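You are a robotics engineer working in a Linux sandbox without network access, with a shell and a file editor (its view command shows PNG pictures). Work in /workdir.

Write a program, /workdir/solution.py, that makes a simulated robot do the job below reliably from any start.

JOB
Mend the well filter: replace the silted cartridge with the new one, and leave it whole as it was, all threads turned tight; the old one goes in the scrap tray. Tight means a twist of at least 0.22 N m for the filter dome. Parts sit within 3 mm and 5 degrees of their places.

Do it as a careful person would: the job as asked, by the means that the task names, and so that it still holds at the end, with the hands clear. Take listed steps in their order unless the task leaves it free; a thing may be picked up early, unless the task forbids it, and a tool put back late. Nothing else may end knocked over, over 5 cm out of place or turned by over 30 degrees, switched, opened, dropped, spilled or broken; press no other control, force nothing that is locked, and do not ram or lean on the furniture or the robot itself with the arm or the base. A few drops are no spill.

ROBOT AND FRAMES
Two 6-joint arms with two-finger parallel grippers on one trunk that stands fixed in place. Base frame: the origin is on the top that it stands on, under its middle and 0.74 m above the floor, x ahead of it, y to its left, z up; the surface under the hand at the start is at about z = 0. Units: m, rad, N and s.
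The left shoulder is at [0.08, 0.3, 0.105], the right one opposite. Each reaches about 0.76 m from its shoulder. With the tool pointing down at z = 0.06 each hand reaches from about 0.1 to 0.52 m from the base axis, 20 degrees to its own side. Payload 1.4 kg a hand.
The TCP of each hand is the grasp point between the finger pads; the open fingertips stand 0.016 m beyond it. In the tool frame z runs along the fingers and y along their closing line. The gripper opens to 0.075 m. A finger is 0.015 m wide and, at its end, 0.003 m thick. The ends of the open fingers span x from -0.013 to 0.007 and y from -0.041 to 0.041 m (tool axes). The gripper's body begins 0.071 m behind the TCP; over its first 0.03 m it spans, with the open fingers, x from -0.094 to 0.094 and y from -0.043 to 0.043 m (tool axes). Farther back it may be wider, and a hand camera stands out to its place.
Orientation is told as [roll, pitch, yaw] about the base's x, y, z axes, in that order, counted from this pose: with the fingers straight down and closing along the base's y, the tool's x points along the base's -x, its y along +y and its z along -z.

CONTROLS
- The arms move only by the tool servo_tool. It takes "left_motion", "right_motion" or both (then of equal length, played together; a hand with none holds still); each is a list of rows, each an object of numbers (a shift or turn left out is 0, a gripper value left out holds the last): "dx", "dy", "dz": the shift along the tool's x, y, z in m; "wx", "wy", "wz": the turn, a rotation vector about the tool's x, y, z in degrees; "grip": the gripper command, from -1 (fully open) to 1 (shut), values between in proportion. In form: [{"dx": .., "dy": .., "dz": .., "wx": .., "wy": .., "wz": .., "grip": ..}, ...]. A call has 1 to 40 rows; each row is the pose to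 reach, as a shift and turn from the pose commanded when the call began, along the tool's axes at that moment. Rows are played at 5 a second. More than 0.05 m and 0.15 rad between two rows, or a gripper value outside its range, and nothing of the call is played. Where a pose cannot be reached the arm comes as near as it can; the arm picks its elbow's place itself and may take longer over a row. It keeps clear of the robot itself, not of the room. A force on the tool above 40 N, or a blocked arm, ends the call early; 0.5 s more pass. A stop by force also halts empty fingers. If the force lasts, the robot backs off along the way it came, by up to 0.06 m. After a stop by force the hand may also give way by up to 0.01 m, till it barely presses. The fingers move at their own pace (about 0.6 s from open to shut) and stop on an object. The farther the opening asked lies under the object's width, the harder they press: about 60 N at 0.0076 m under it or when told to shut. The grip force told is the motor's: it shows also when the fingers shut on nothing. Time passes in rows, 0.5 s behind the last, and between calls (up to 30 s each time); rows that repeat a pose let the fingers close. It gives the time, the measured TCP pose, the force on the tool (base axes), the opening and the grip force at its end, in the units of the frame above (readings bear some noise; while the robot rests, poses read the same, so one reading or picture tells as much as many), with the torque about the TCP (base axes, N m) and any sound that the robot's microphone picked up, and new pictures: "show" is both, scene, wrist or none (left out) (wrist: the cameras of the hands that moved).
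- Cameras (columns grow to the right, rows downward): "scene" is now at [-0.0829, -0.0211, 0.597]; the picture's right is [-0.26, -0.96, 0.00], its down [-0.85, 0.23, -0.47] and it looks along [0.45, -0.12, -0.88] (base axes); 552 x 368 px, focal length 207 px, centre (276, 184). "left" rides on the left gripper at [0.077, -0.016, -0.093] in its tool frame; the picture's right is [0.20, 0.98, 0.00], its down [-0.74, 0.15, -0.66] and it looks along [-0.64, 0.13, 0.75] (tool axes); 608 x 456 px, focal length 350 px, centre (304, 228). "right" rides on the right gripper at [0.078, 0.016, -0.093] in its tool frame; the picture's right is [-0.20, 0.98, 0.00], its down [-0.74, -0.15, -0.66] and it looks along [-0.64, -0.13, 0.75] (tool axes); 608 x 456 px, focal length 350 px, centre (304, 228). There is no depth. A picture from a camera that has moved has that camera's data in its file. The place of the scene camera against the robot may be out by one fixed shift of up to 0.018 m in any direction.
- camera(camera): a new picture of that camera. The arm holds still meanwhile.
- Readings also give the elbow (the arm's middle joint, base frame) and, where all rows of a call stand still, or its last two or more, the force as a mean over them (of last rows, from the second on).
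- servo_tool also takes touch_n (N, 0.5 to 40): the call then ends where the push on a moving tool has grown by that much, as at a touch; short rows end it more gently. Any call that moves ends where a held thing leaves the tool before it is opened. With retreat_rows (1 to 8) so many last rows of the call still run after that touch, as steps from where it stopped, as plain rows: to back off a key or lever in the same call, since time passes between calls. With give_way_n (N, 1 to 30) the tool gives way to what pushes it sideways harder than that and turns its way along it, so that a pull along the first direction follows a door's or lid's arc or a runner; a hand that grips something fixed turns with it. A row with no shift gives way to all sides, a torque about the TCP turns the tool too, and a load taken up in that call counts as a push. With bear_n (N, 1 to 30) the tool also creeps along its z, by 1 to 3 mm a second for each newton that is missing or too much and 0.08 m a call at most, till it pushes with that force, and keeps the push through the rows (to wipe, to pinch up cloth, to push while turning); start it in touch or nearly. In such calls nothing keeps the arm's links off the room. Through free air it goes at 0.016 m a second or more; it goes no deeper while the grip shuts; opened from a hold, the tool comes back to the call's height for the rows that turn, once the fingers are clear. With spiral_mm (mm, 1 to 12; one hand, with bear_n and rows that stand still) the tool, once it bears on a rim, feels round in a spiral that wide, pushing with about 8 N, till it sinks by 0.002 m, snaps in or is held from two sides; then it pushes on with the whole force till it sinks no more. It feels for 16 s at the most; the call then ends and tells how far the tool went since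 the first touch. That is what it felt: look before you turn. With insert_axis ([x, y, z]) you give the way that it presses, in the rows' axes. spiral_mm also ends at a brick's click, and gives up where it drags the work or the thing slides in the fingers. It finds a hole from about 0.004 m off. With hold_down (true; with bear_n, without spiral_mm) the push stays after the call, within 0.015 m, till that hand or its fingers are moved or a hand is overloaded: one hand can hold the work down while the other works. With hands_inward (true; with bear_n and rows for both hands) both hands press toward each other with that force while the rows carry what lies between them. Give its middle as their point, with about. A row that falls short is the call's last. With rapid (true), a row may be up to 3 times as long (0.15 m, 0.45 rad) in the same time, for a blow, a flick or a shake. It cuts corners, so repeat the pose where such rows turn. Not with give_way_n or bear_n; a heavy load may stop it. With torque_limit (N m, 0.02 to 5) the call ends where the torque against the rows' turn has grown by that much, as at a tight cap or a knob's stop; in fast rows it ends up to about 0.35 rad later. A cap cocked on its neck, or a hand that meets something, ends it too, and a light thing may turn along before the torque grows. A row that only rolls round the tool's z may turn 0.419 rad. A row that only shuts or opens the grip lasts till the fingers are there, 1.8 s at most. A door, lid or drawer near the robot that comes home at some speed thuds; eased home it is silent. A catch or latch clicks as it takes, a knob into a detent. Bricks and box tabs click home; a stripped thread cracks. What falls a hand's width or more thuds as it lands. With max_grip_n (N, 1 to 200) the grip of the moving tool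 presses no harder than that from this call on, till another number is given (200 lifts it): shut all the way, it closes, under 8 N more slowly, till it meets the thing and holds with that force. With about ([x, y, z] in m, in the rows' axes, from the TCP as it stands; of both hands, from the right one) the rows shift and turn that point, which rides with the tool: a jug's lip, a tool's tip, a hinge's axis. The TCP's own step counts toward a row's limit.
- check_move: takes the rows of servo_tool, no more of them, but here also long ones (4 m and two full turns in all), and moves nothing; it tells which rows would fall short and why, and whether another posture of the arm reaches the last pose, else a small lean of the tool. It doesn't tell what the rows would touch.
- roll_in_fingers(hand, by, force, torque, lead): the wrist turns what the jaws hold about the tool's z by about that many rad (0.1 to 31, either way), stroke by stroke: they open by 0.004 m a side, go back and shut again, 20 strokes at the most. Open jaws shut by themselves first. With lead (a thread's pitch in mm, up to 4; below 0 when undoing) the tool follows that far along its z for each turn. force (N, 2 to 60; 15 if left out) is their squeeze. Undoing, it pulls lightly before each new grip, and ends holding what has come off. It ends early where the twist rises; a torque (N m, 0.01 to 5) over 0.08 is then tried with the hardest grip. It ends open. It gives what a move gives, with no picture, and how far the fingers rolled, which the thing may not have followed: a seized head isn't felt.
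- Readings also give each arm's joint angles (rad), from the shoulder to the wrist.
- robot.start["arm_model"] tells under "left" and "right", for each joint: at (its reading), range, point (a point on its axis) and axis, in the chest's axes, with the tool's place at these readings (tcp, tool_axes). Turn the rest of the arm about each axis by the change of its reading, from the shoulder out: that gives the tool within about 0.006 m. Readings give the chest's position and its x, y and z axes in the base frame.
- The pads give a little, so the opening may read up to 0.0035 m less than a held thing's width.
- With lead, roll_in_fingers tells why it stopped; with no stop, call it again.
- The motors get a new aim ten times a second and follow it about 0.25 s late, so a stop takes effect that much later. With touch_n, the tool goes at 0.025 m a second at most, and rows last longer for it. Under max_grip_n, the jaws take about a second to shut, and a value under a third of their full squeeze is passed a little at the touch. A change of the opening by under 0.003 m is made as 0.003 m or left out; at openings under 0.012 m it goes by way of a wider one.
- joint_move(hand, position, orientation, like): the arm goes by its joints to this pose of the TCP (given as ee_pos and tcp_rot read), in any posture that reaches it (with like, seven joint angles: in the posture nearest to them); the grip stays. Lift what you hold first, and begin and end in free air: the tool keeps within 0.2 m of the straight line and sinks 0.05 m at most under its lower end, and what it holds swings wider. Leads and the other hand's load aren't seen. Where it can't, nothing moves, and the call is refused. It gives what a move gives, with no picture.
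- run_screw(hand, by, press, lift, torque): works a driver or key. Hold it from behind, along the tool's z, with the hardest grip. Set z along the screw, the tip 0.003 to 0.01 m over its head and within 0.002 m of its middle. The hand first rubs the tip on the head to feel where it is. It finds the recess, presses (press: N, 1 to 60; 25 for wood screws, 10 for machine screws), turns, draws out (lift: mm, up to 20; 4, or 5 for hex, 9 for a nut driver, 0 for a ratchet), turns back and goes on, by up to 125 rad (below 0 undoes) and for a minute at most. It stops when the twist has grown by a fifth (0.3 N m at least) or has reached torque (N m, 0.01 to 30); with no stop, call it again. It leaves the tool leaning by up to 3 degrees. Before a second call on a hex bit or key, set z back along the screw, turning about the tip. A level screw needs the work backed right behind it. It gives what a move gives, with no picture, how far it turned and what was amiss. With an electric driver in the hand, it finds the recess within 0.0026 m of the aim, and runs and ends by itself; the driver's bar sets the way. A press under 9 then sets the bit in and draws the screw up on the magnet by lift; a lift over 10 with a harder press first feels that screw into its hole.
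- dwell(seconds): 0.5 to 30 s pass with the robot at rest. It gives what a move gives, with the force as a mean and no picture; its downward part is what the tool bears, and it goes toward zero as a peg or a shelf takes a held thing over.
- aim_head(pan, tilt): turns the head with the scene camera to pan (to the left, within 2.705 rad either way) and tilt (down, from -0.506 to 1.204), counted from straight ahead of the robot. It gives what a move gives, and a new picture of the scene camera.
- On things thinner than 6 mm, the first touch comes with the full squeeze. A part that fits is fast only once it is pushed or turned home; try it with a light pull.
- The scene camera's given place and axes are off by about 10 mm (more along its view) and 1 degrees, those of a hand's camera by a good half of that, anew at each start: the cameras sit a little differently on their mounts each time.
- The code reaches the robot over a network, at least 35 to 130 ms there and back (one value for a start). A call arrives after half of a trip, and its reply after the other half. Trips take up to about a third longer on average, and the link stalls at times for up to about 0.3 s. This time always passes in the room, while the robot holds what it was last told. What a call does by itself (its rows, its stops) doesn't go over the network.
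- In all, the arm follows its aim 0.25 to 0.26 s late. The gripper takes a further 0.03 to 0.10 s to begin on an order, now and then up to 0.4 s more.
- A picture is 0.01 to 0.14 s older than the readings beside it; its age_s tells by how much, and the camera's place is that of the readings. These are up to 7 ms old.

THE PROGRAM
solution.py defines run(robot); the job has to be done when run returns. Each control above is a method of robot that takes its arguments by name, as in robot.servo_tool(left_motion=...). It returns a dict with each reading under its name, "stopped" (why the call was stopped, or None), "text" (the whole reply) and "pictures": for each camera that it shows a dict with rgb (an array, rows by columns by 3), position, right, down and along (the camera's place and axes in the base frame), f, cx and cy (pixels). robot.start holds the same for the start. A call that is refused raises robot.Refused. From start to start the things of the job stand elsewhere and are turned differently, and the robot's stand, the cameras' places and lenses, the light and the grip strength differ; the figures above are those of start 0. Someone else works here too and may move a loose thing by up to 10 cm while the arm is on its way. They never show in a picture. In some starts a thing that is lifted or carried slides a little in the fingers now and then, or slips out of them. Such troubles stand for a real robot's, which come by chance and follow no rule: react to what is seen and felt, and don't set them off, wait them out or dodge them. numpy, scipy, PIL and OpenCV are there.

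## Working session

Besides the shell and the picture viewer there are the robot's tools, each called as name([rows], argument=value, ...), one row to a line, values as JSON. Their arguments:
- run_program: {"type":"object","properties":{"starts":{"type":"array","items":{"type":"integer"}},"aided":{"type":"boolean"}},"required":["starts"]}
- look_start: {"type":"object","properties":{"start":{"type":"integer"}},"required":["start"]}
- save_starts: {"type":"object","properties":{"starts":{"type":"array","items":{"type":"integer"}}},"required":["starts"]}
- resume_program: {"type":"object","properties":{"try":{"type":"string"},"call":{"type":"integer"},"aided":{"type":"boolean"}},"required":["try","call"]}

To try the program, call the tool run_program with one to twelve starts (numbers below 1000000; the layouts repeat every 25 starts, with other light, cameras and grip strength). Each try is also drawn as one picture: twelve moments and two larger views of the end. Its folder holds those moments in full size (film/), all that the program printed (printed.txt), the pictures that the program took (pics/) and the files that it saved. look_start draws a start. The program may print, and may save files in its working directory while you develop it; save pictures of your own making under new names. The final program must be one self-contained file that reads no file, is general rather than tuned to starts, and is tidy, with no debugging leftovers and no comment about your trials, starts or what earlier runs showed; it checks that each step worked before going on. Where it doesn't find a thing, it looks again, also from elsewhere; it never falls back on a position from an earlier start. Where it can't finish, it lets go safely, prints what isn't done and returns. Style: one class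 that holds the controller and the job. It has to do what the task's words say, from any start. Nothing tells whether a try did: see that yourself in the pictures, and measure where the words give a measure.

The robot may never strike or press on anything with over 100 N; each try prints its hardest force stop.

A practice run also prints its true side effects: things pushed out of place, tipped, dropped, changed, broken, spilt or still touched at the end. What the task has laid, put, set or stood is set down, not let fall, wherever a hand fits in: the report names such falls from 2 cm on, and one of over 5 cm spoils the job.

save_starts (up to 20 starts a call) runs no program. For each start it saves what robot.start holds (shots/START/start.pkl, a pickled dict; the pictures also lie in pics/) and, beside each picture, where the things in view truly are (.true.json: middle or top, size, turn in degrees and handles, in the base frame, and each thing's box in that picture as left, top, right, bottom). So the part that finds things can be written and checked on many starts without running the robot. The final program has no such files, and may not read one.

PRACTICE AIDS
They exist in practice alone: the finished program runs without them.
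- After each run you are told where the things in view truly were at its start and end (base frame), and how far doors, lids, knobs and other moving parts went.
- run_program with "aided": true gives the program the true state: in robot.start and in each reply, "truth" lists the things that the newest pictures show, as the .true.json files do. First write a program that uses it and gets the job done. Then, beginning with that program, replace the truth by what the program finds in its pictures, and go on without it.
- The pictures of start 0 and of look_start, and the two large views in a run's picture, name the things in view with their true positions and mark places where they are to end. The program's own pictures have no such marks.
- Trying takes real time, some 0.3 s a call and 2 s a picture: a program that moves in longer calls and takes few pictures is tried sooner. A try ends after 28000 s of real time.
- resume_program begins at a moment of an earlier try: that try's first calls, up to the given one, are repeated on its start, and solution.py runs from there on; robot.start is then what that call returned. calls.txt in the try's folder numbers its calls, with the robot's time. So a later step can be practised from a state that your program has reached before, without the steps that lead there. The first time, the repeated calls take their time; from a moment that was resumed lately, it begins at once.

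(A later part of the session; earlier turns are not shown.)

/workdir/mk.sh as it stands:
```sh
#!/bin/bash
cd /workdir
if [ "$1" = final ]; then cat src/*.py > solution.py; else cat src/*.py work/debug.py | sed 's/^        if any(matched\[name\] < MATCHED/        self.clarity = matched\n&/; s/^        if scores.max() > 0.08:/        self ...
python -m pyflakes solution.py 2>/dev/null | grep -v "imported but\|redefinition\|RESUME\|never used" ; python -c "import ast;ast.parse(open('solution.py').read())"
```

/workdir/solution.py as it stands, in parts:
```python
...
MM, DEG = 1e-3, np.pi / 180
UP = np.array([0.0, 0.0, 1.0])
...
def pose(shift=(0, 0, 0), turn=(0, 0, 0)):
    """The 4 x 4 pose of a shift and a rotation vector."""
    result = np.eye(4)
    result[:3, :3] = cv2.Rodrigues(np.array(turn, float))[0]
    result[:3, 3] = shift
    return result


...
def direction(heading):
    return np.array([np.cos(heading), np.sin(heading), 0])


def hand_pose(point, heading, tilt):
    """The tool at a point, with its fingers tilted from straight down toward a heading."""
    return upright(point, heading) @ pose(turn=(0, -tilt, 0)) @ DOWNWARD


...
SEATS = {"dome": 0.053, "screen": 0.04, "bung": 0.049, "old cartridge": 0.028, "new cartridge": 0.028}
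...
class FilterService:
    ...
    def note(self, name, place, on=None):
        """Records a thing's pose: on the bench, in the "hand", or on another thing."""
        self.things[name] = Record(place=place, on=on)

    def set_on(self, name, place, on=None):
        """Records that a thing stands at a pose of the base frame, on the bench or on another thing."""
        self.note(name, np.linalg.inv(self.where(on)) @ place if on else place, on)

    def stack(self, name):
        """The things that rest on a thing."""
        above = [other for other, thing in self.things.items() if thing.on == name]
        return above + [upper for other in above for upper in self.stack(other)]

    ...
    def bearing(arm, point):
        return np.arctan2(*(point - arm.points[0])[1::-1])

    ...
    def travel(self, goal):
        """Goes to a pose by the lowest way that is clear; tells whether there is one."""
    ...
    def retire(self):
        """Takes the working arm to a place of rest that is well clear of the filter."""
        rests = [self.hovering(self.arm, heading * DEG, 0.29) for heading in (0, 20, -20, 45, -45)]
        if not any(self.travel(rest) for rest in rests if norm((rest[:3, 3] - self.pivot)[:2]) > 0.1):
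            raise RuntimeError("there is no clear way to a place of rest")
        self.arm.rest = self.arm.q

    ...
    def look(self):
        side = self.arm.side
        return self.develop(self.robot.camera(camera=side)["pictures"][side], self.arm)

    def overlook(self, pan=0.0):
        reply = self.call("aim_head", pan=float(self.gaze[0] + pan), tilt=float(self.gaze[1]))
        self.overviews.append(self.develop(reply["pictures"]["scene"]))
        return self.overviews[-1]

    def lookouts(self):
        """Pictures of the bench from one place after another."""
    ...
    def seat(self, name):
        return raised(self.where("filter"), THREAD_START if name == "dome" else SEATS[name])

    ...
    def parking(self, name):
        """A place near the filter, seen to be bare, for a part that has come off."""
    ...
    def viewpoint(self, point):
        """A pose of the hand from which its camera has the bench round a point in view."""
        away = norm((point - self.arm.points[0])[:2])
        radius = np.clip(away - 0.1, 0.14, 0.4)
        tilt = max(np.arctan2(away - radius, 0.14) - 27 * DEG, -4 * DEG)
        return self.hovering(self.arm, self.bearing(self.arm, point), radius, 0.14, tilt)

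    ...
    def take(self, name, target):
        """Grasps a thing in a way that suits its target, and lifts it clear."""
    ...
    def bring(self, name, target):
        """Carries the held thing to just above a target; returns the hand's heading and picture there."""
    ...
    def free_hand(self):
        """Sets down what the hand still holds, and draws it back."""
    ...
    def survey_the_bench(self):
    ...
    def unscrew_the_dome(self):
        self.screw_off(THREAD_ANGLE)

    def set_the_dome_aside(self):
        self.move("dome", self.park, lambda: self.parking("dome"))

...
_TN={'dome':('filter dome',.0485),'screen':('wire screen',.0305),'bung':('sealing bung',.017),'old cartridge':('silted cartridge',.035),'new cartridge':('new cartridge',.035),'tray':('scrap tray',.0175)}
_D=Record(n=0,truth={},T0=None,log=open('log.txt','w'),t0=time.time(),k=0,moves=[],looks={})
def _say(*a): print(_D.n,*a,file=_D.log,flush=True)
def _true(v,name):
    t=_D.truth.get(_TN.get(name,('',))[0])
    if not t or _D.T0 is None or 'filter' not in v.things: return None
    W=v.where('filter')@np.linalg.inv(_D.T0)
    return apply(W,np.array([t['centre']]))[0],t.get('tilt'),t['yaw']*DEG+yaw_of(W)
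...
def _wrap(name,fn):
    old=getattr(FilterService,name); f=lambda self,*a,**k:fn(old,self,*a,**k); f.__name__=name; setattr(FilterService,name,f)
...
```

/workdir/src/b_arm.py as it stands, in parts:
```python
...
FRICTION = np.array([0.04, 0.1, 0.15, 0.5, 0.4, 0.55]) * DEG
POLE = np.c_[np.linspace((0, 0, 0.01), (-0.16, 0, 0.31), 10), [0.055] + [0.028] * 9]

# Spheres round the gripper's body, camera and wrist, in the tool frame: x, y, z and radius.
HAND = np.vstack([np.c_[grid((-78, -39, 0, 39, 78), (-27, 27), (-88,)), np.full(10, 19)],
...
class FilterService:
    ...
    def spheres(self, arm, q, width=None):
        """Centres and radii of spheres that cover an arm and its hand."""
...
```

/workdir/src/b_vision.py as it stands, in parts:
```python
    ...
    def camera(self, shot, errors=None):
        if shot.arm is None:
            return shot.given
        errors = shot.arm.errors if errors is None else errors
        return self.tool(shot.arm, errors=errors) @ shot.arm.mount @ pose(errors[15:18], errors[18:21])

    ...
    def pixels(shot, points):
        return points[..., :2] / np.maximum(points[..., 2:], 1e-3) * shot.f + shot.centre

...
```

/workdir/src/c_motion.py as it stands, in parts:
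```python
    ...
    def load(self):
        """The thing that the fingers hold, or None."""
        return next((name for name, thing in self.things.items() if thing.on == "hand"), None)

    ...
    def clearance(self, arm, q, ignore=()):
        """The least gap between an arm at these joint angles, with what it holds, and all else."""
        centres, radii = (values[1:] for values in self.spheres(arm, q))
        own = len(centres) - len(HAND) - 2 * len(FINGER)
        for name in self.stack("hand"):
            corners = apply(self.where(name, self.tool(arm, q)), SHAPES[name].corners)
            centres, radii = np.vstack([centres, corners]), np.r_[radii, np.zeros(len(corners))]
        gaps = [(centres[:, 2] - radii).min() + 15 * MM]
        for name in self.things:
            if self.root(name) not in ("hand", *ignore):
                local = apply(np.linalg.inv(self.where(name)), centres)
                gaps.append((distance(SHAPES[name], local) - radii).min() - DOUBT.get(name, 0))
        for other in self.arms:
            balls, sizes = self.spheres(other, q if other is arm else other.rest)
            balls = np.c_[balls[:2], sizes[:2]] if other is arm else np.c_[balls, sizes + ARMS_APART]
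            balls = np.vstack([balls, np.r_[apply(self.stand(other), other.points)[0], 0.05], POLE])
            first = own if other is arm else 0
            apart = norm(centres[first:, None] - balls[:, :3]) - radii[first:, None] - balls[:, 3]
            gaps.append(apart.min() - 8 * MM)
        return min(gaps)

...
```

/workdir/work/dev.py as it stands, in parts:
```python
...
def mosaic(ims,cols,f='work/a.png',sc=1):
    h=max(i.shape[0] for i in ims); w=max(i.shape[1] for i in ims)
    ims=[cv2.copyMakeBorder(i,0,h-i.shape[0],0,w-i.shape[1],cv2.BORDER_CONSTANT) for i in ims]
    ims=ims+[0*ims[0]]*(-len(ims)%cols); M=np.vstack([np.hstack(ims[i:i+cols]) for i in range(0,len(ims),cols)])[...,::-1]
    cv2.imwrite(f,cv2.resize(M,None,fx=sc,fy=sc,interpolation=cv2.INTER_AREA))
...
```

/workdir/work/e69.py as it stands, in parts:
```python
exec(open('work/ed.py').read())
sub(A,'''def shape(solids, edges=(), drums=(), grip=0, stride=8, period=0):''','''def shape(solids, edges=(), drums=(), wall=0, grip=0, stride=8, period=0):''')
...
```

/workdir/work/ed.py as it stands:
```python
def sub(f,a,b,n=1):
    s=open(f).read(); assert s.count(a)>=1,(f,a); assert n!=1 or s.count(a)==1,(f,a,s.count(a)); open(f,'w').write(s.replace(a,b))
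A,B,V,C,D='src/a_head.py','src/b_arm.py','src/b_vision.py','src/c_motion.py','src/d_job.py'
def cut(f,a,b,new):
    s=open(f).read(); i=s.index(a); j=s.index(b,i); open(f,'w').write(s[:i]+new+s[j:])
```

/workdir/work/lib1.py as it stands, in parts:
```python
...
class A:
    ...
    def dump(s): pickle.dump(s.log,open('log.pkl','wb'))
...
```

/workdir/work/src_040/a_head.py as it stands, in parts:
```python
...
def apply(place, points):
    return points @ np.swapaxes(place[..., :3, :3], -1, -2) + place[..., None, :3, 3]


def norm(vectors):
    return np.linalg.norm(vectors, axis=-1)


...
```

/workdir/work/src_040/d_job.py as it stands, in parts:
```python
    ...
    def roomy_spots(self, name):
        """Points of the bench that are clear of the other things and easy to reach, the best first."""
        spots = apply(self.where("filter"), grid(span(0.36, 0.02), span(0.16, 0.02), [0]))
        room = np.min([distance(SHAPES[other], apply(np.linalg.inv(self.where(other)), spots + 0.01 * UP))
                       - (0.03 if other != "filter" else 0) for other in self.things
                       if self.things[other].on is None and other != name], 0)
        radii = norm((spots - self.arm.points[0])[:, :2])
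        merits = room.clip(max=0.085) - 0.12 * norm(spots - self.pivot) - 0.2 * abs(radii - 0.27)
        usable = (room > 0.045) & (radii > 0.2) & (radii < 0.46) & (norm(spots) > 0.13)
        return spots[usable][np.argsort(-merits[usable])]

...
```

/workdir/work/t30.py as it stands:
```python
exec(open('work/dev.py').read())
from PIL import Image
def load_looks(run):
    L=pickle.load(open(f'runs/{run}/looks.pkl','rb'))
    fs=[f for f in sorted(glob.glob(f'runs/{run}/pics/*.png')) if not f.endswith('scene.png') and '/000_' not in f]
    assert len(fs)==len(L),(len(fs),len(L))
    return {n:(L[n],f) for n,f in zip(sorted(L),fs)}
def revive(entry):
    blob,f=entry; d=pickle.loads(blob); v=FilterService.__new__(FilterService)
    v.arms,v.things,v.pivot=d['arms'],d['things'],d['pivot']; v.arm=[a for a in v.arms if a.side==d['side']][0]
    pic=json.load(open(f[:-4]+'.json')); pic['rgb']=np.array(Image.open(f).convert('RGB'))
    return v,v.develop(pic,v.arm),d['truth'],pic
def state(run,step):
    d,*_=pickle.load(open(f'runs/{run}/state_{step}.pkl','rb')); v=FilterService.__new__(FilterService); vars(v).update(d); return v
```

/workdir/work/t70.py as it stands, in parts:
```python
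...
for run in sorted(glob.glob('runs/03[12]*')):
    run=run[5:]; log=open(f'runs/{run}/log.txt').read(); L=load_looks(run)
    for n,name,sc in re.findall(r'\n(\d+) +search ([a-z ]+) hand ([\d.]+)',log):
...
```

View /workdir/work/v_park.png

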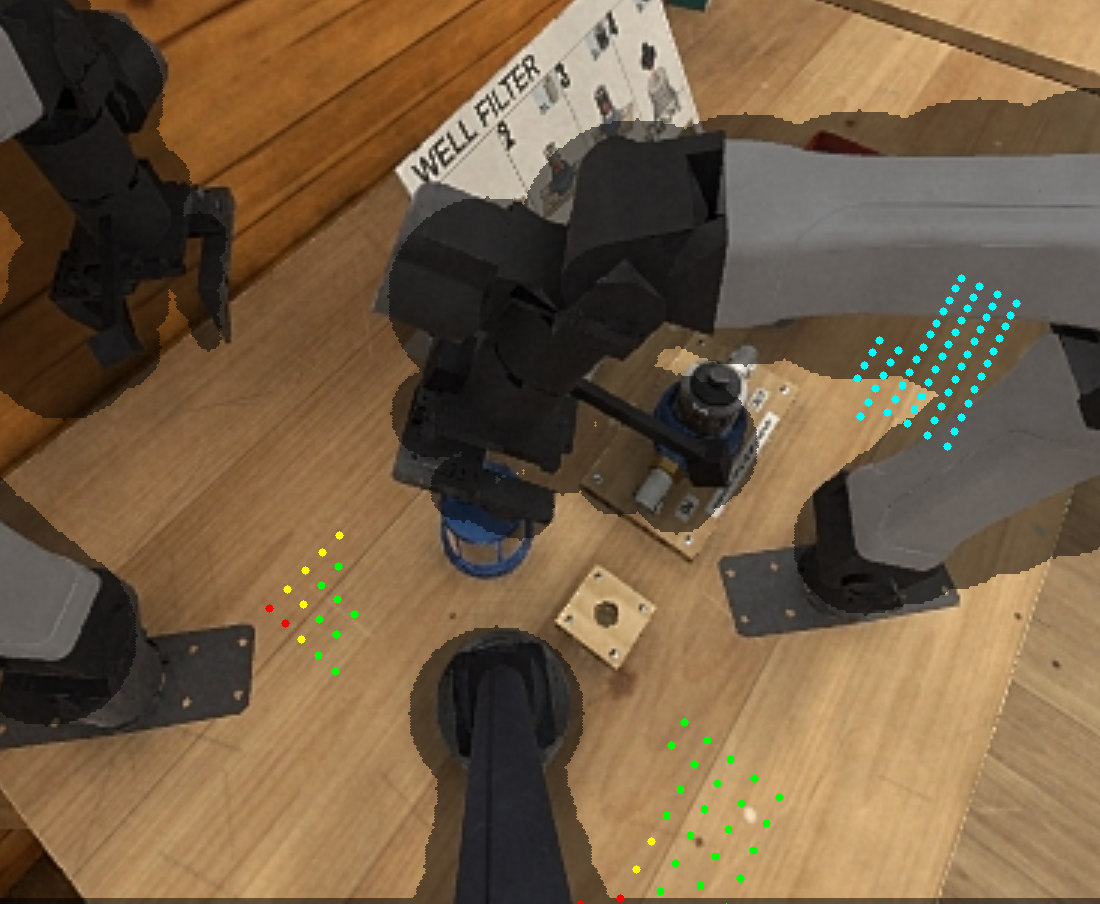

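```bash
cd /workdir; cat > work/t91.py <<'E'
exec(open('work/t30.py').read())
for run in sorted(glob.glob('runs/040_*')+glob.glob('runs/041_*')):
    run=run[5:]; v=state(run,'unscrew_the_dome'); M=pickle.load(open(f'runs/{run}/moves.pkl','rb'))
    A={a.side:a for a in v.arms}; R=[]
    for side,n,q0,aim0,q1,k in M:
        c,r=v.spheres(A[side],q1,0.075); g=norm(c[:,:2])-r; P=(norm(c[:,None]-POLE[:,:3])-r[:,None]-POLE[:,3]).min()
        R.append((round(float(g.min()),3),round(float(P),3),n,side,np.round(c[g.argmin()],3)))
    R.sort(key=lambda x:x[0]); print(run,int(run.split('start')[1])%25,R[0])
    if run=='041_start252': print([x[:3] for x in R[:40]])
E
python work/t91.py
```

```text
040_start201 1 (0.096, 0.126, 109, 'right', array([ 0.109, -0.004,  0.211]))
040_start206 6 (0.111, 0.106, 207, 'right', array([ 0.124, -0.012,  0.169]))
040_start207 7 (0.095, 0.13, 116, 'right', array([0.109, 0.01 , 0.216]))
040_start211 11 (0.119, 0.114, 223, 'right', array([ 0.132, -0.009,  0.172]))
040_start216 16 (0.061, 0.081, 101, 'left', array([0.065, 0.038, 0.192]))
040_start218 18 (0.1, 0.097, 204, 'right', array([ 0.114, -0.01 ,  0.168]))
040_start221 21 (0.051, 0.033, 189, 'right', array([0.065, 0.002, 0.122]))
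040_start223 23 (0.032, 0.058, 189, 'right', array([0.038, 0.025, 0.178]))
040_start224 24 (0.034, 0.06, 195, 'right', array([0.033, 0.035, 0.177]))
040_start229 4 (0.127, 0.171, 5, 'left', array([0.069, 0.146, 0.266]))
040_start240 15 (0.176, 0.177, 155, 'left', array([0.146, 0.123, 0.199]))
040_start247 22 (0.043, 0.116, 183, 'right', array([0.062, 0.045, 0.258]))
041_start250 0 (0.046, 0.06, 196, 'right', array([ 0.033, -0.057,  0.168]))
041_start252 2 (0.022, 0.059, 202, 'right', array([-0.004, -0.041,  0.285]))
[(0.022, 0.059, 202), (0.024, 0.05, 199), (0.024, 0.049, 200), (0.024, 0.049, 201), (0.03, 0.052, 203), (0.03, 0.052, 204), (0.03, 0.052, 205), (0.03, 0.06, 206), (0.036, 0.055, 207), (0.037, 0.054, 208), (0.037, 0.054, 209), (0.037, 0.054, 210), (0.037, 0.054, 211), (0.037, 0.054, 212), (0.037, 0.054, 213), (0.037, 0.054, 214), (0.037, 0.054, 215), (0.037, 0.054, 216), (0.037, 0.054, 217), (0.037, 0.054, 218), (0.076, 0.111, 106), (0.077, 0.087, 97), (0.079, 0.085, 99), (0.079, 0.074, 101), (0.079, 0.075, 102), (0.079, 0.075, 103), (0.079, 0.1, 105), (0.08, 0.081, 100), (0.08, 0.086, 104), (0.09, 0.019, 125), (0.093, 0.022, 128), (0.093, 0.024, 129), (0.093, 0.025, 130), (0.094, 0.025, 127), (0.094, 0.028, 131), (0.094, 0.029, 132), (0.094, 0.028, 133), (0.094, 0.026, 134), (0.094, 0.025, 135), (0.094, 0.025, 136)]
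041_start253 3 (0.114, 0.158, 15, 'right', array([ 0.052, -0.138,  0.273]))
041_start255 5 (0.104, 0.125, 233, 'right', array([0.118, 0.009, 0.203]))
041_start259 9 (0.09, 0.086, 136, 'right', array([0.1  , 0.03 , 0.165]))
041_start262 12 (0.094, 0.115, 231, 'right', array([ 0.108, -0.   ,  0.198]))
041_start264 14 (0.107, 0.174, 15, 'right', array([ 0.107, -0.091,  0.272]))
041_start265 15 (0.152, 0.146, 185, 'left', array([0.143, 0.085, 0.176]))
041_start267 17 (0.117, 0.173, 15, 'right', array([ 0.085, -0.125,  0.271]))
041_start269 19 (0.08, 0.098, 246, 'right', array([ 0.095, -0.029,  0.158]))
041_start272 22 (0.042, 0.114, 198, 'right', array([0.061, 0.046, 0.258]))
041_start274 24 (0.04, 0.067, 195, 'right', array([0.042, 0.033, 0.18 ]))
```

```bash
cd /workdir; python - <<'E'
exec(open('work/ed.py').read())
sub(B,"[0.055] + [0.028] * 9]\n","[0.055] + [0.028] * 9]\nTRUNK = np.c_[np.linspace((0, 0, 0), (0, 0, 0.4), 14), np.full(14, 0.03)]\n")
sub(C,"0.05], POLE])","0.05], POLE, TRUNK])")
sub(D,"(radii < 0.46) & (norm(spots) > 0.13)","(radii < 0.46) & (norm(spots) > 0.13) & (spots[:, 0] > 0.04)")
E
ls runs/027_start71/pics | grep png | tail -22 | tr '\n' ' '; echo; ls runs/039_start213/pics | grep png | tail -12| tr '\n' ' '; echo; ls runs/040_start216/pics | grep png | tail -22| tr '\n' ' '; grep -h "truly, at the end" runs/027_start71/* runs/039_start213/* runs/040_start216/* 2>/dev/null | cut -c1-600; ls runs/027_start71 | grep -v fit
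```

```text
172_right.png 174_right.png 176_right.png 179_right.png 181_right.png 198_right.png 200_right.png 213_right.png 216_right.png 226_right.png 228_right.png 244_right.png 248_left.png 261_left.png 266_left.png 267_scene.png 270_left.png 271_scene.png 274_left.png 275_scene.png 278_left.png 279_scene.png 
135_scene.png 137_right.png 151_right.png 154_right.png 168_right.png 170_right.png 173_right.png 185_right.png 190_right.png 191_right.png 194_right.png 196_right.png 
301_left.png 302_scene.png 304_left.png 306_left.png 308_left.png 309_scene.png 311_left.png 313_left.png 315_left.png 316_scene.png 318_left.png 320_left.png 322_left.png 323_scene.png 325_left.png 327_left.png 329_left.png 330_scene.png 332_left.png 334_left.png 336_left.png 337_scene.png calls.txt
film
film.png
log.txt
looks.pkl
moves.pkl
pics
printed.txt
solution.py
state_scrap_the_old_cartridge.pkl
state_set_the_dome_aside.pkl
state_set_the_screen_aside.pkl
state_survey_the_bench.pkl
state_unscrew_the_dome.pkl
```

```bash
cd /workdir; ls runs/040_start216/pics | grep png | tr '\n' ' ' | cut -c380-760; cat > work/t92.py <<'E'
exec(open('work/dev.py').read())
mosaic([cv2.imread(f)[...,::-1] for f in sys.argv[2:]],int(sys.argv[1]))
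E
python work/t92.py 3 runs/027_start71/pics/{266_left,267_scene,274_left}.png runs/039_start213/pics/{194_right,196_right}.png runs/040_start216/pics/337_scene.png
```

```text
t.png 155_left.png 160_scene.png 162_left.png 164_left.png 166_left.png 167_scene.png 169_left.png 171_left.png 173_left.png 174_scene.png 176_left.png 178_left.png 180_left.png 181_scene.png 183_left.png 185_left.png 187_left.png 188_scene.png 190_left.png 192_left.png 194_left.png 195_scene.png 197_left.png 199_left.png 201_left.png 202_scene.png 205_scene.png 207_left.png 209
```

View /workdir/work/a.png

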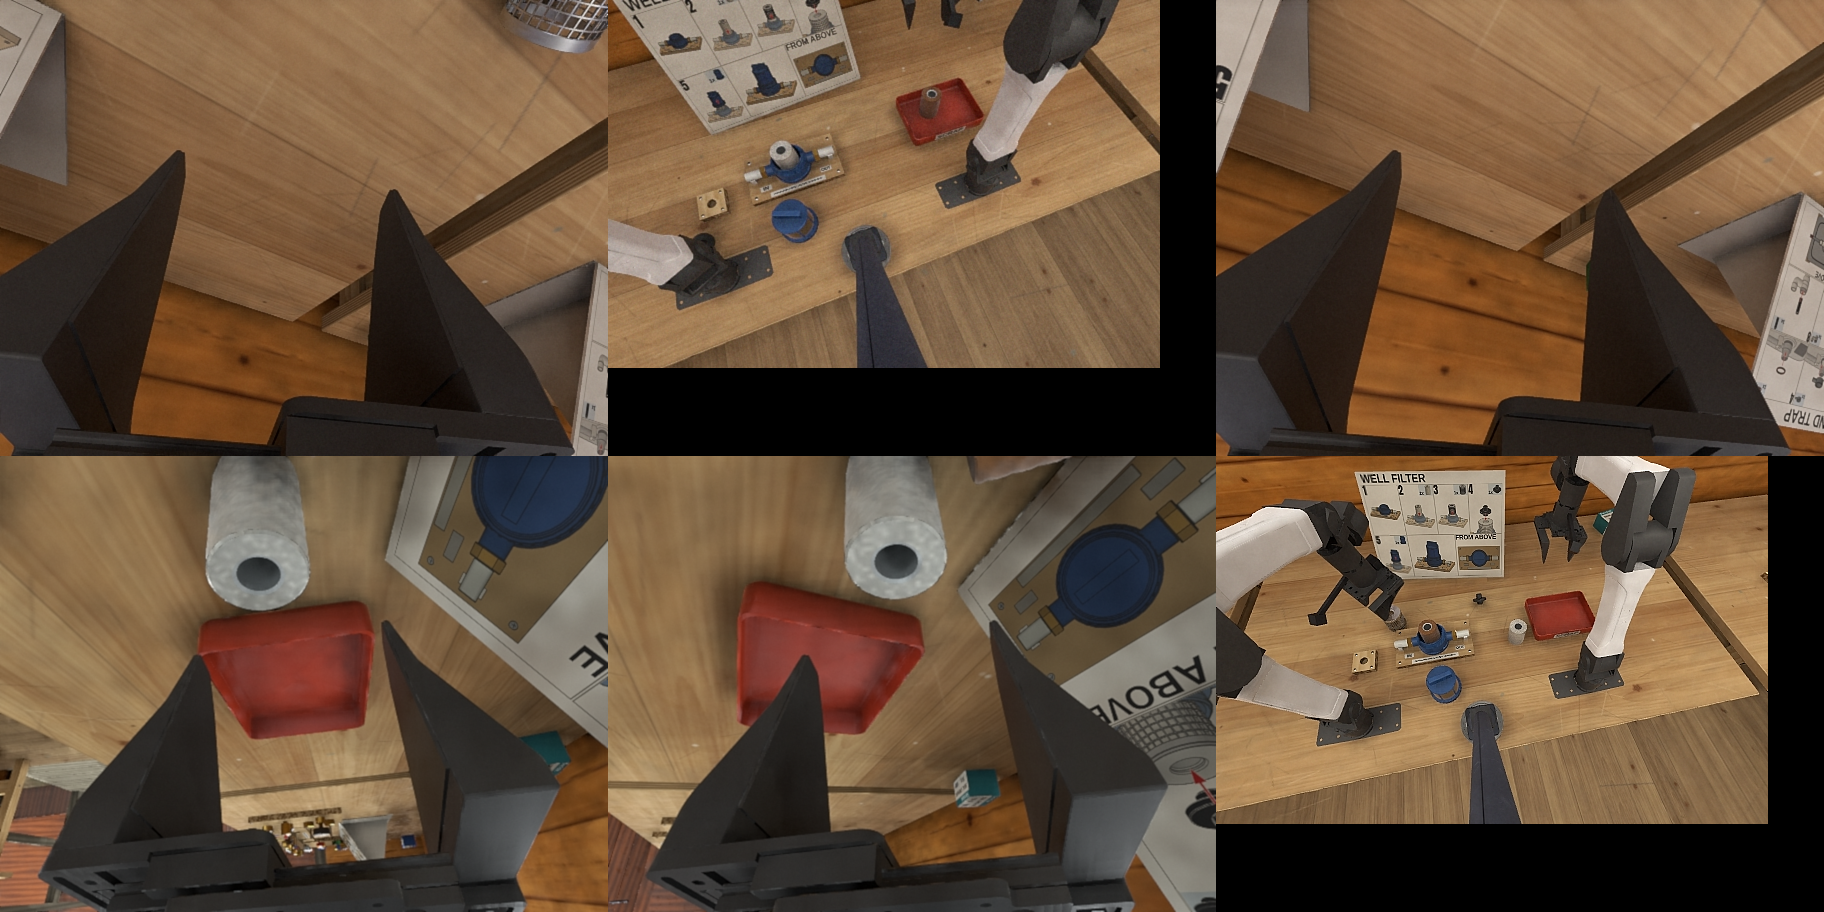

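```bash
cd /workdir; ls runs/040_start216/pics | grep 337; python - <<'E'
import json,glob
for f in glob.glob('runs/040_start216/pics/337*true*')+glob.glob('shots/0/pics/*scene.true.json'):
    for t in json.load(open(f))['things']: print(t)
E
python - <<'E'
exec(open('/workdir/work/dev.py').read())
im=cv2.imread('/workdir/runs/040_start216/pics/337_scene.png')[20:130,140:300]
a=cv2.resize(im,None,fx=5,fy=5,interpolation=cv2.INTER_CUBIC)
b=cv2.imread('/workdir/runs/040_start216/pics/332_left.png')
mosaic([a[...,::-1],b[...,::-1]],2)
E
```

```text
337_scene.json
337_scene.png
{'name': 'new cartridge', 'centre': [0.073, -0.091, 0.035], 'size': [0.048, 0.048, 0.07], 'yaw': -170.0, 'tilt': 0, 'foot_top_z': [0.0, 0.07], 'box': [279, 220, 298, 244]}
{'name': 'wire screen', 'centre': [0.25, 0.1, 0.071], 'size': [0.057, 0.057, 0.061], 'yaw': -90.0, 'tilt': 0, 'foot_top_z': [0.04, 0.101], 'box': [201, 182, 220, 197]}
{'name': 'filter dome', 'centre': [0.25, 0.1, 0.102], 'size': [0.082, 0.082, 0.098], 'yaw': -90.0, 'tilt': 0, 'foot_top_z': [0.053, 0.151], 'box': [190, 166, 225, 203]}
{'name': 'scrap', 'top': [0.27, -0.29, 0.004], 'size': [0.184, 0.134], 'yaw': -90.0}
{'name': 'scrap tray', 'centre': [0.27, -0.29, 0.018], 'size': [0.19, 0.14, 0.035], 'yaw': -90.0, 'tilt': 0, 'foot_top_z': [0.0, 0.035], 'box': [296, 141, 359, 189]}
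{'name': 'leaflet', 'centre': [0.568, 0.021, 0.133], 'size': [0.42, 0.193, 0.265], 'yaw': -106.0, 'tilt': 0, 'foot_top_z': [0.0, 0.265], 'box': [142, 44, 281, 143]}
{'name': 'seal grease box', 'centre': [0.665, -0.64, 0.028], 'size': [0.1, 0.065, 0.055], 'yaw': -75.0, 'tilt': 0, 'foot_top_z': [0.0, 0.055], 'box': [354, 68, 364, 85]}
```

View /workdir/work/a.png

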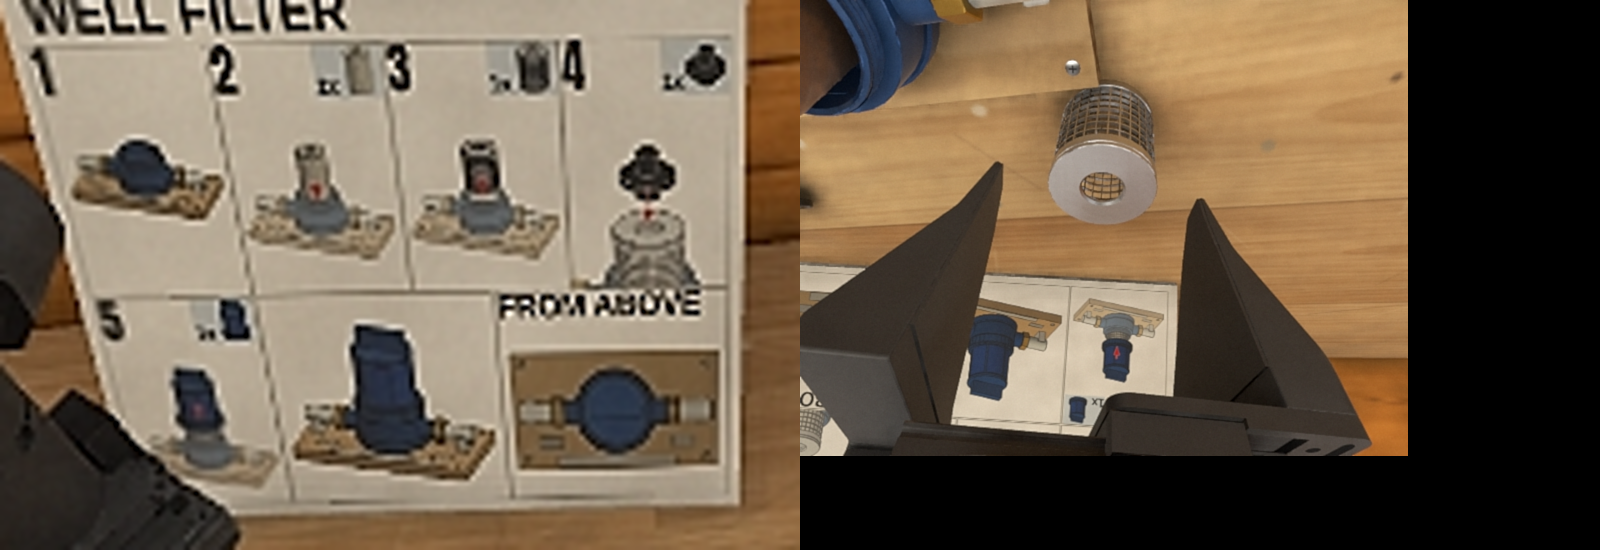

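```bash
cd /workdir; cat > work/drop.py <<'E'

# ======================================================== practice harness: lets parts fall
import random
_DROP=Record(on=False,names=[])
def _callD(old,v,control,**k):
    if _DROP.on and control=='servo_tool':
        rows=k[v.arm.side+'_motion']; _DROP.on=False
        for r in rows[random.randint(min(2,len(rows)-1),max(min(9,len(rows)-3),2)):]: r['grip']=-1
    return old(v,control,**k)
_wrap('call',_callD)
def _bringD(old,v,name,target):
    if _DROP.names and _DROP.names[0]==name: _DROP.names.pop(0); _DROP.on=True
    elif _DROP.names and _DROP.names[0]=='skip '+name: _DROP.names.pop(0)
    return old(v,name,target)
_wrap('bring',_bringD)
def _workD(old,v):
    random.seed(int(abs(v.robot.start['left_ee_pos'][2])*1e6)+SEED)
    _DROP.names=list(random.choice(DROPS)); _say('drops',_DROP.names)
    if not GATHER: return old(v)
    v.survey_the_bench(); v.unscrew_the_dome(); v.set_the_dome_aside()
    v.set_on("screen", v.seat("screen"), "filter"); v.note("bung", pose(SEATS["bung"] * UP), "screen")
    def lose(name,dest):
        try: t=dest(); v.take(name,t); v.bring(name,t)
        except RuntimeError as e: _say('lost',name,e)
        v.free_hand(); v.retire(); v.overlook()
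        for n in v.stack(name)+[name]: v.things.pop(n)
    lose('screen',lambda:v.parking('screen'))
    v.set_on("old cartridge", v.seat("old cartridge"), "filter")
    lose('old cartridge',v.scrap_place)
    lose('new cartridge',lambda:v.seat('new cartridge'))
    for s in v.lookouts(): pass
    for n in ('screen','bung','old cartridge','new cartridge'):
        t=_true(v,n); _say('TRUE',n,t,_D.truth.get(_TN[n][0]))
        if t is None or t[0][2]<-0.05: continue
        print(n,np.round(t[0]*1e3),t[1])
        p=t[0]*[1,1,0]; b=v.bearing(v.arm,p)
        for g in (v.viewpoint(p),hand_pose(p+0.11*UP-0.03*direction(b),b,12*DEG),hand_pose(p+0.11*UP-0.03*direction(b+1),b+1,10*DEG)):
            if v.travel(g): _say('CLOSE',n); v.look(); v.overlook()
    v.retire(); v.overlook(); pickle.dump({n:(_true(v,n),_D.truth.get(_TN[n][0])) for n in _TN},open('final.pkl','wb'))
_wrap('work',_workD)
E
cat > mkd.sh <<'E'
#!/bin/bash
# mkd.sh "SEED=0;GATHER=1;DROPS=[...]" [RUN STEP]
cd /workdir; ./mk.sh $2 $3; cat work/drop.py >> solution.py; echo "$1" >> solution.py
E
chmod +x mkd.sh; ./mkd.sh "SEED=0;GATHER=1;DROPS=[['screen','old cartridge','new cartridge']]"; tail -3 solution.py
```

```text
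    v.retire(); v.overlook(); pickle.dump({n:(_true(v,n),_D.truth.get(_TN[n][0])) for n in _TN},open('final.pkl','wb'))
_wrap('work',_workD)
SEED=0;GATHER=1;DROPS=[['screen','old cartridge','new cartridge']]
```

run_program(starts=[100,101,103,104,105,108,110,112,116,118,121,123], aided=true)

```text
start 100: the program ran to its end; ended at 448 s after 225 calls; force stops 0; side effects: none; picture: runs/042_start100/film.png
truly, at the start (base frame, m): new cartridge middle [0.073, -0.091, 0.035], turned -170.0 degrees; wire screen middle [0.25, 0.1, 0.071], turned -90.0 degrees; filter dome middle [0.25, 0.1, 0.102], turned -90.0 degrees; scrap top [0.27, -0.29, 0.004], turned -90.0 degrees; scrap tray middle [0.27, -0.29, 0.018], turned -90.0 degrees; leaflet middle [0.568, 0.021, 0.133], turned -106.0 degrees; seal grease box middle [0.665, -0.64, 0.028], turned -75.0 degrees
truly, at the end (base frame, m): new cartridge middle [0.054, -0.093, 0.024], turned 117.0 degrees; wire screen middle [0.429, 0.155, 0.029], turned 102.0 degrees; sealing bung middle [0.494, 0.352, 0.018], turned -18.0 degrees; filter dome middle [0.11, 0.061, 0.049], turned -77.0 degrees; silted cartridge middle [0.25, 0.1, 0.063], turned -31.0 degrees; scrap top [0.27, -0.29, 0.004], turned -90.0 degrees; scrap tray middle [0.27, -0.29, 0.018], turned -90.0 degrees; leaflet middle [0.568, 0.021, 0.133], turned -106.0 degrees
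screen [437. 158.  29.] 90
bung [499. 356.  18.] 41
old cartridge [259. 100.  63.] 0
new cartridge [ 67. -97.  24.] 90
calls 225 real 627

start 101: the program ran to its end; ended at 420 s after 230 calls; force stops 0; side effects: wf silted was dropped, not set down; picture: runs/042_start101/film.png
truly, at the start (base frame, m): new cartridge middle [0.409, -0.229, 0.035], turned 39.0 degrees; wire screen middle [0.247, -0.177, 0.071], turned -45.0 degrees; filter dome middle [0.247, -0.177, 0.102], turned -45.0 degrees; scrap top [0.537, -0.438, 0.004], turned -45.0 degrees; scrap tray middle [0.537, -0.438, 0.018], turned -45.0 degrees; leaflet middle [0.532, -0.028, 0.133], turned -37.0 degrees
truly, at the end (base frame, m): new cartridge middle [0.456, -0.227, 0.024], turned 97.0 degrees; wire screen middle [0.146, -0.022, 0.028], turned 27.0 degrees; sealing bung middle [0.301, -0.044, 0.018], turned -132.0 degrees; filter dome middle [0.331, -0.346, 0.049], turned -7.0 degrees; silted cartridge middle [0.392, -0.098, 0.024], turned 77.0 degrees; scrap top [0.537, -0.438, 0.004], turned -45.0 degrees; leaflet middle [0.532, -0.027, 0.133], turned -37.0 degrees; scrap tray middle [0.537, -0.438, 0.018], turned -45.0 degrees
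screen [143.  -7.  28.] 90
bung [299. -27.  18.] 41
old cartridge [390. -80.  24.] 90
new cartridge [ 456. -208.   24.] 90
calls 230 real 596

start 103: the program ran to its end; ended at 417 s after 224 calls; force stops 0; side effects: wf silted was dropped, not set down; picture: runs/042_start103/film.png
truly, at the start (base frame, m): new cartridge middle [0.274, -0.411, 0.035], turned 109.0 degrees; wire screen middle [0.212, -0.212, 0.071], turned -45.0 degrees; filter dome middle [0.212, -0.212, 0.102], turned -45.0 degrees; scrap top [0.502, -0.474, 0.004], turned -45.0 degrees; leaflet middle [0.582, -0.171, 0.133], turned -57.0 degrees; scrap tray middle [0.502, -0.474, 0.018], turned -45.0 degrees
truly, at the end (base frame, m): new cartridge middle [0.233, -0.429, 0.024], turned 136.0 degrees; wire screen middle [0.217, -0.079, 0.031], turned -48.0 degrees; sealing bung middle [0.219, -0.079, 0.062], turned -53.0 degrees; filter dome middle [0.353, -0.324, 0.049], turned -1.0 degrees; silted cartridge middle [0.349, -0.073, 0.024], turned -34.0 degrees; scrap top [0.502, -0.474, 0.004], turned -45.0 degrees; leaflet middle [0.582, -0.171, 0.133], turned -57.0 degrees; scrap tray middle [0.502, -0.474, 0.018], turned -45.0 degrees
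screen [200. -59.  31.] 0
bung [202. -59.  62.] 35
old cartridge [332. -54.  24.] 90
new cartridge [ 214. -409.   24.] 90
calls 224 real 592

start 104: the program ran to its end; ended at 432 s after 235 calls; force stops 0; side effects: wf silted was dropped, not set down; picture: runs/042_start104/film.png
truly, at the start (base frame, m): new cartridge middle [0.334, 0.124, 0.035], turned 77.0 degrees; wire screen middle [0.212, 0.212, 0.071], turned 45.0 degrees; filter dome middle [0.212, 0.212, 0.102], turned 45.0 degrees; scrap top [0.474, 0.502, 0.004], turned 45.0 degrees; scrap tray middle [0.474, 0.502, 0.018], turned 45.0 degrees
truly, at the end (base frame, m): 
screen [327. 393.  31.] 180
bung [361. 699.  18.] 41
old cartridge [232. 213.  63.] 0
new cartridge [350. 120.  35.] 0
calls 235 real 629

start 105: the program ran to its end; ended at 433 s after 225 calls; force stops 0; side effects: wf silted was dropped, not set down; picture: runs/042_start105/film.png
truly, at the start (base frame, m): new cartridge middle [0.402, -0.3, 0.035], turned 156.0 degrees; wire screen middle [0.247, -0.177, 0.071], turned -45.0 degrees; filter dome middle [0.247, -0.177, 0.102], turned -45.0 degrees; scrap top [0.537, -0.438, 0.004], turned -45.0 degrees; scrap tray middle [0.537, -0.438, 0.018], turned -45.0 degrees; leaflet middle [0.513, 0.016, 0.133], turned -60.0 degrees
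truly, at the end (base frame, m): new cartridge middle [0.405, -0.299, 0.035], turned 156.0 degrees; wire screen middle [0.217, 0.042, 0.028], turned -16.0 degrees; sealing bung middle [0.299, 0.137, 0.017], turned 114.0 degrees; filter dome middle [0.232, -0.362, 0.049], turned 21.0 degrees; silted cartridge middle [0.41, -0.229, 0.035], turned -63.0 degrees; scrap top [0.537, -0.438, 0.004], turned -45.0 degrees; scrap tray middle [0.537, -0.438, 0.018], turned -45.0 degrees; leaflet middle [0.513, 0.016, 0.133], turned -60.0 degrees
screen [247.  71.  28.] 90
bung [329. 165.  17.] 0
old cartridge [ 439. -201.   35.] 0
new cartridge [ 434. -271.   35.] 0
calls 225 real 607

start 108: the program ran to its end; ended at 398 s after 213 calls; force stops 0; side effects: wf silted was dropped, not set down; picture: runs/042_start108/film.png
truly, at the start (base frame, m): new cartridge middle [0.39, -0.314, 0.035], turned 94.0 degrees; wire screen middle [0.247, -0.177, 0.071], turned -45.0 degrees; filter dome middle [0.247, -0.177, 0.102], turned -45.0 degrees; scrap top [0.537, -0.438, 0.004], turned -45.0 degrees; scrap tray middle [0.537, -0.438, 0.018], turned -45.0 degrees; leaflet middle [0.517, 0.011, 0.133], turned -50.0 degrees
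truly, at the end (base frame, m): new cartridge middle [0.377, -0.335, 0.024], turned -61.0 degrees; wire screen middle [0.273, 0.123, 0.029], turned 4.0 degrees; sealing bung middle [0.316, 0.324, 0.017], turned 180.0 degrees; filter dome middle [0.289, -0.389, 0.049], turned -13.0 degrees; silted cartridge middle [0.382, -0.005, 0.024], turned -140.0 degrees; scrap top [0.537, -0.438, 0.004], turned -45.0 degrees; scrap tray middle [0.537, -0.438, 0.018], turned -45.0 degrees; leaflet middle [0.517, 0.011, 0.133], turned -50.0 degrees
screen [256.  61.  29.] 90
bung [318. 362.  17.] 131
old cartridge [390.  35.  24.] 90
new cartridge [ 391. -295.   24.] 90
calls 213 real 588

start 110: the program ran to its end; ended at 398 s after 233 calls; force stops 0; side effects: none; picture: runs/042_start110/film.png
truly, at the start (base frame, m): new cartridge middle [0.386, -0.152, 0.035], turned -138.0 degrees; wire screen middle [0.283, -0.212, 0.071], turned -45.0 degrees; filter dome middle [0.283, -0.212, 0.102], turned -41.0 degrees; scrap top [0.429, -0.431, 0.004], turned -54.0 degrees; scrap tray middle [0.429, -0.431, 0.018], turned -54.0 degrees; leaflet middle [0.555, -0.002, 0.133], turned -45.0 degrees
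truly, at the end (base frame, m): new cartridge middle [0.323, 0.018, 0.024], turned 132.0 degrees; wire screen middle [0.299, -0.086, 0.031], turned -25.0 degrees; sealing bung middle [0.298, -0.087, 0.066], turned -23.0 degrees; filter dome middle [0.212, -0.003, 0.049], turned 64.0 degrees; silted cartridge middle [0.49, -0.131, 0.035], turned -46.0 degrees; scrap top [0.429, -0.431, 0.004], turned -54.0 degrees; scrap tray middle [0.429, -0.431, 0.018], turned -54.0 degrees; leaflet middle [0.555, -0.002, 0.133], turned -45.0 degrees
screen [294. -85.  31.] 0
bung [293. -86.  66.] 0
old cartridge [ 485. -131.   35.] 0
new cartridge [318.  19.  24.] 90
calls 233 real 554

start 112: the program ran to its end; ended at 429 s after 231 calls; force stops 0; side effects: none; picture: runs/042_start112/film.png
truly, at the start (base frame, m): new cartridge middle [0.414, -0.323, 0.035], turned 115.0 degrees; wire screen middle [0.247, -0.177, 0.071], turned -45.0 degrees; filter dome middle [0.247, -0.177, 0.102], turned -45.0 degrees; scrap tray middle [0.537, -0.438, 0.018], turned -45.0 degrees; leaflet middle [0.607, -0.177, 0.133], turned -58.0 degrees
truly, at the end (base frame, m): 
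screen [ 285. -389.   31.] 180
bung [ 471. -635.   18.] 41
old cartridge [ 269. -188.   63.] 0
new cartridge [ 437. -333.   35.] 0
calls 231 real 594

start 116: the program ran to its end; ended at 440 s after 235 calls; force stops 0; side effects: none; picture: runs/042_start116/film.png
truly, at the start (base frame, m): new cartridge middle [0.224, -0.141, 0.035], turned 113.0 degrees; wire screen middle [0.25, 0.1, 0.071], turned -90.0 degrees; filter dome middle [0.25, 0.1, 0.102], turned -90.0 degrees; scrap top [0.27, -0.29, 0.004], turned -90.0 degrees; scrap tray middle [0.27, -0.29, 0.018], turned -90.0 degrees; leaflet middle [0.598, 0.035, 0.133], turned -99.0 degrees; seal grease box middle [0.665, -0.64, 0.028], turned -75.0 degrees
truly, at the end (base frame, m): new cartridge middle [0.236, -0.095, 0.035], turned 117.0 degrees; wire screen middle [0.337, 0.387, 0.029], turned -87.0 degrees; sealing bung middle [0.474, 0.283, 0.018], turned 108.0 degrees; filter dome middle [0.111, 0.062, 0.049], turned -76.0 degrees; silted cartridge middle [0.36, -0.055, 0.035], turned 56.0 degrees; scrap top [0.27, -0.29, 0.004], turned -90.0 degrees; scrap tray middle [0.27, -0.29, 0.018], turned -90.0 degrees; leaflet middle [0.598, 0.035, 0.133], turned -99.0 degrees
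screen [348. 385.  29.] 90
bung [484. 280.  18.] 41
old cartridge [376.  -5.  35.] 180
new cartridge [243. -96.  35.] 0
calls 235 real 605

start 118: the program ran to its end; ended at 425 s after 228 calls; force stops 0; side effects: none; picture: runs/042_start118/film.png
truly, at the start (base frame, m): new cartridge middle [0.497, -0.208, 0.035], turned 24.0 degrees; wire screen middle [0.247, -0.177, 0.071], turned -45.0 degrees; filter dome middle [0.247, -0.177, 0.102], turned -45.0 degrees; scrap tray middle [0.537, -0.438, 0.018], turned -45.0 degrees; leaflet middle [0.521, 0.027, 0.133], turned -37.0 degrees
truly, at the end (base frame, m): new cartridge middle [0.371, -0.173, 0.032], turned 102.0 degrees; wire screen middle [0.239, -0.024, 0.029], turned -14.0 degrees; sealing bung middle [0.265, 0.24, 0.017], turned -32.0 degrees; filter dome middle [0.331, -0.344, 0.049], turned -9.0 degrees; silted cartridge middle [0.321, -0.136, 0.033], turned 93.0 degrees; scrap top [0.537, -0.438, 0.004], turned -45.0 degrees; leaflet middle [0.521, 0.027, 0.133], turned -37.0 degrees; scrap tray middle [0.537, -0.438, 0.018], turned -45.0 degrees
screen [233. -16.  29.] 90
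bung [254. 248.  17.] 0
old cartridge [ 317. -127.   33.] 107
new cartridge [ 368. -163.   32.] 75
calls 228 real 616

start 121: the program ran to its end; ended at 478 s after 244 calls; force stops 0; side effects: none; picture: runs/042_start121/film.png
truly, at the start (base frame, m): new cartridge middle [0.124, -0.012, 0.035], turned 46.0 degrees; wire screen middle [0.25, 0.1, 0.071], turned -90.0 degrees; filter dome middle [0.25, 0.1, 0.102], turned -90.0 degrees; scrap top [0.27, -0.29, 0.004], turned -90.0 degrees; scrap tray middle [0.27, -0.29, 0.018], turned -90.0 degrees; leaflet middle [0.536, 0.077, 0.133], turned -85.0 degrees; seal grease box middle [0.665, -0.64, 0.028], turned -75.0 degrees
truly, at the end (base frame, m): new cartridge middle [0.158, 0.067, 0.027], turned -16.0 degrees; wire screen middle [0.123, 0.112, 0.031], turned -101.0 degrees; sealing bung middle [0.122, 0.113, 0.066], turned -101.0 degrees; filter dome middle [0.371, 0.379, 0.049], turned 16.0 degrees; silted cartridge middle [0.327, -0.071, 0.035], turned -109.0 degrees; scrap top [0.27, -0.29, 0.004], turned -90.0 degrees; scrap tray middle [0.27, -0.29, 0.018], turned -90.0 degrees; leaflet middle [0.536, 0.077, 0.133], turned -85.0 degrees
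screen [118. 117.  31.] 0
bung [117. 118.  66.] 0
old cartridge [321. -66.  35.] 0
new cartridge [153.  72.  27.] 85
calls 244 real 658

start 123: the program ran to its end; ended at 410 s after 204 calls; force stops 0; side effects: none; picture: runs/042_start123/film.png
truly, at the start (base frame, m): new cartridge middle [0.098, 0.064, 0.035], turned -157.0 degrees; wire screen middle [0.25, 0.1, 0.071], turned -90.0 degrees; filter dome middle [0.25, 0.1, 0.102], turned -90.0 degrees; scrap top [0.27, -0.29, 0.004], turned -90.0 degrees; scrap tray middle [0.27, -0.29, 0.018], turned -90.0 degrees; leaflet middle [0.571, -0.056, 0.133], turned -96.0 degrees; seal grease box middle [0.665, -0.64, 0.028], turned -75.0 degrees
truly, at the end (base frame, m): new cartridge middle [0.098, 0.064, 0.035], turned -157.0 degrees; wire screen middle [0.382, 0.16, 0.031], turned -71.0 degrees; sealing bung middle [0.381, 0.16, 0.066], turned -74.0 degrees; filter dome middle [0.35, 0.299, 0.049], turned -4.0 degrees; silted cartridge middle [0.301, 0.015, 0.05], turned -98.0 degrees; scrap top [0.27, -0.29, 0.004], turned -90.0 degrees; scrap tray middle [0.27, -0.29, 0.018], turned -90.0 degrees; leaflet middle [0.571, -0.056, 0.133], turned -96.0 degrees
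screen [374. 143.  31.] 0
bung [373. 143.  66.] 0
old cartridge [295.  -3.  50.] 0
new cartridge [91. 43. 35.] 0
                              ~~^^^^^^^^^^^^^^^^^
  File "solution.py", line 1556, in _workD
    v.retire(); v.overlook(); pickle.dump({n:(_true(v,n),_D.truth.get(_TN[n][0])) for n in _TN},open('final.pkl','wb'))
    ~~~~~~~~^^
  File "solution.py", line 1446, in <lambda>
    old=getattr(FilterService,name); f=lambda self,*a,**k:fn(old,self,*a,**k); f.__name__=name; setattr(FilterService,name,f)
                                                          ~~^^^^^^^^^^^^^^^^^
  File "solution.py", line 1485, in fn
    r=old(v,*a,**k)
  File "solution.py", line 896, in retire
    raise RuntimeError("there is no clear way to a place of rest")
RuntimeError: there is no clear way to a place of rest

calls 204 real 619
```

```bash
cd /workdir; cat > work/t93.py <<'E'
exec(open('work/t30.py').read())
import re
def closeups(name):
    out=[]
    for run in sorted(glob.glob('runs/042_*')):
        run=run[5:]; L=load_looks(run); s=open(f'runs/{run}/log.txt').read()
        for n in re.findall(rf'(\d+) CLOSE {name}',s): out.append((run,int(n)+1,L[int(n)+1]))
    return out
if __name__=='__main__':
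    name=sys.argv[1]; ims=[]
    for run,n,e in closeups(name):
        v,shot,tr,pic=revive(e); c,tilt,_=tr[name]
        if tilt==0 and name!='bung': continue
        m=v.pixels(shot,apply(np.linalg.inv(v.camera(shot)),c[None]))[0]; d=norm(v.camera(shot)[:3,3]-c); sc=d/0.25*(1.3 if name!='bung' else 2.2)
        im=cv2.warpAffine(pic['rgb'],np.array([[sc,0,90-m[0]*sc],[0,sc,90-m[1]*sc]]),(180,180),flags=cv2.INTER_CUBIC)
        cv2.putText(im,f'{run[-3:]} {n} {tilt}',(2,12),0,0.4,(255,255,0)); ims.append(im)
    mosaic(ims,9)
E
python work/t93.py screen; cp work/a.png work/b.png; python work/t93.py bung; python work/t92.py 1 work/b.png work/a.png
```

```text
(no output)
```

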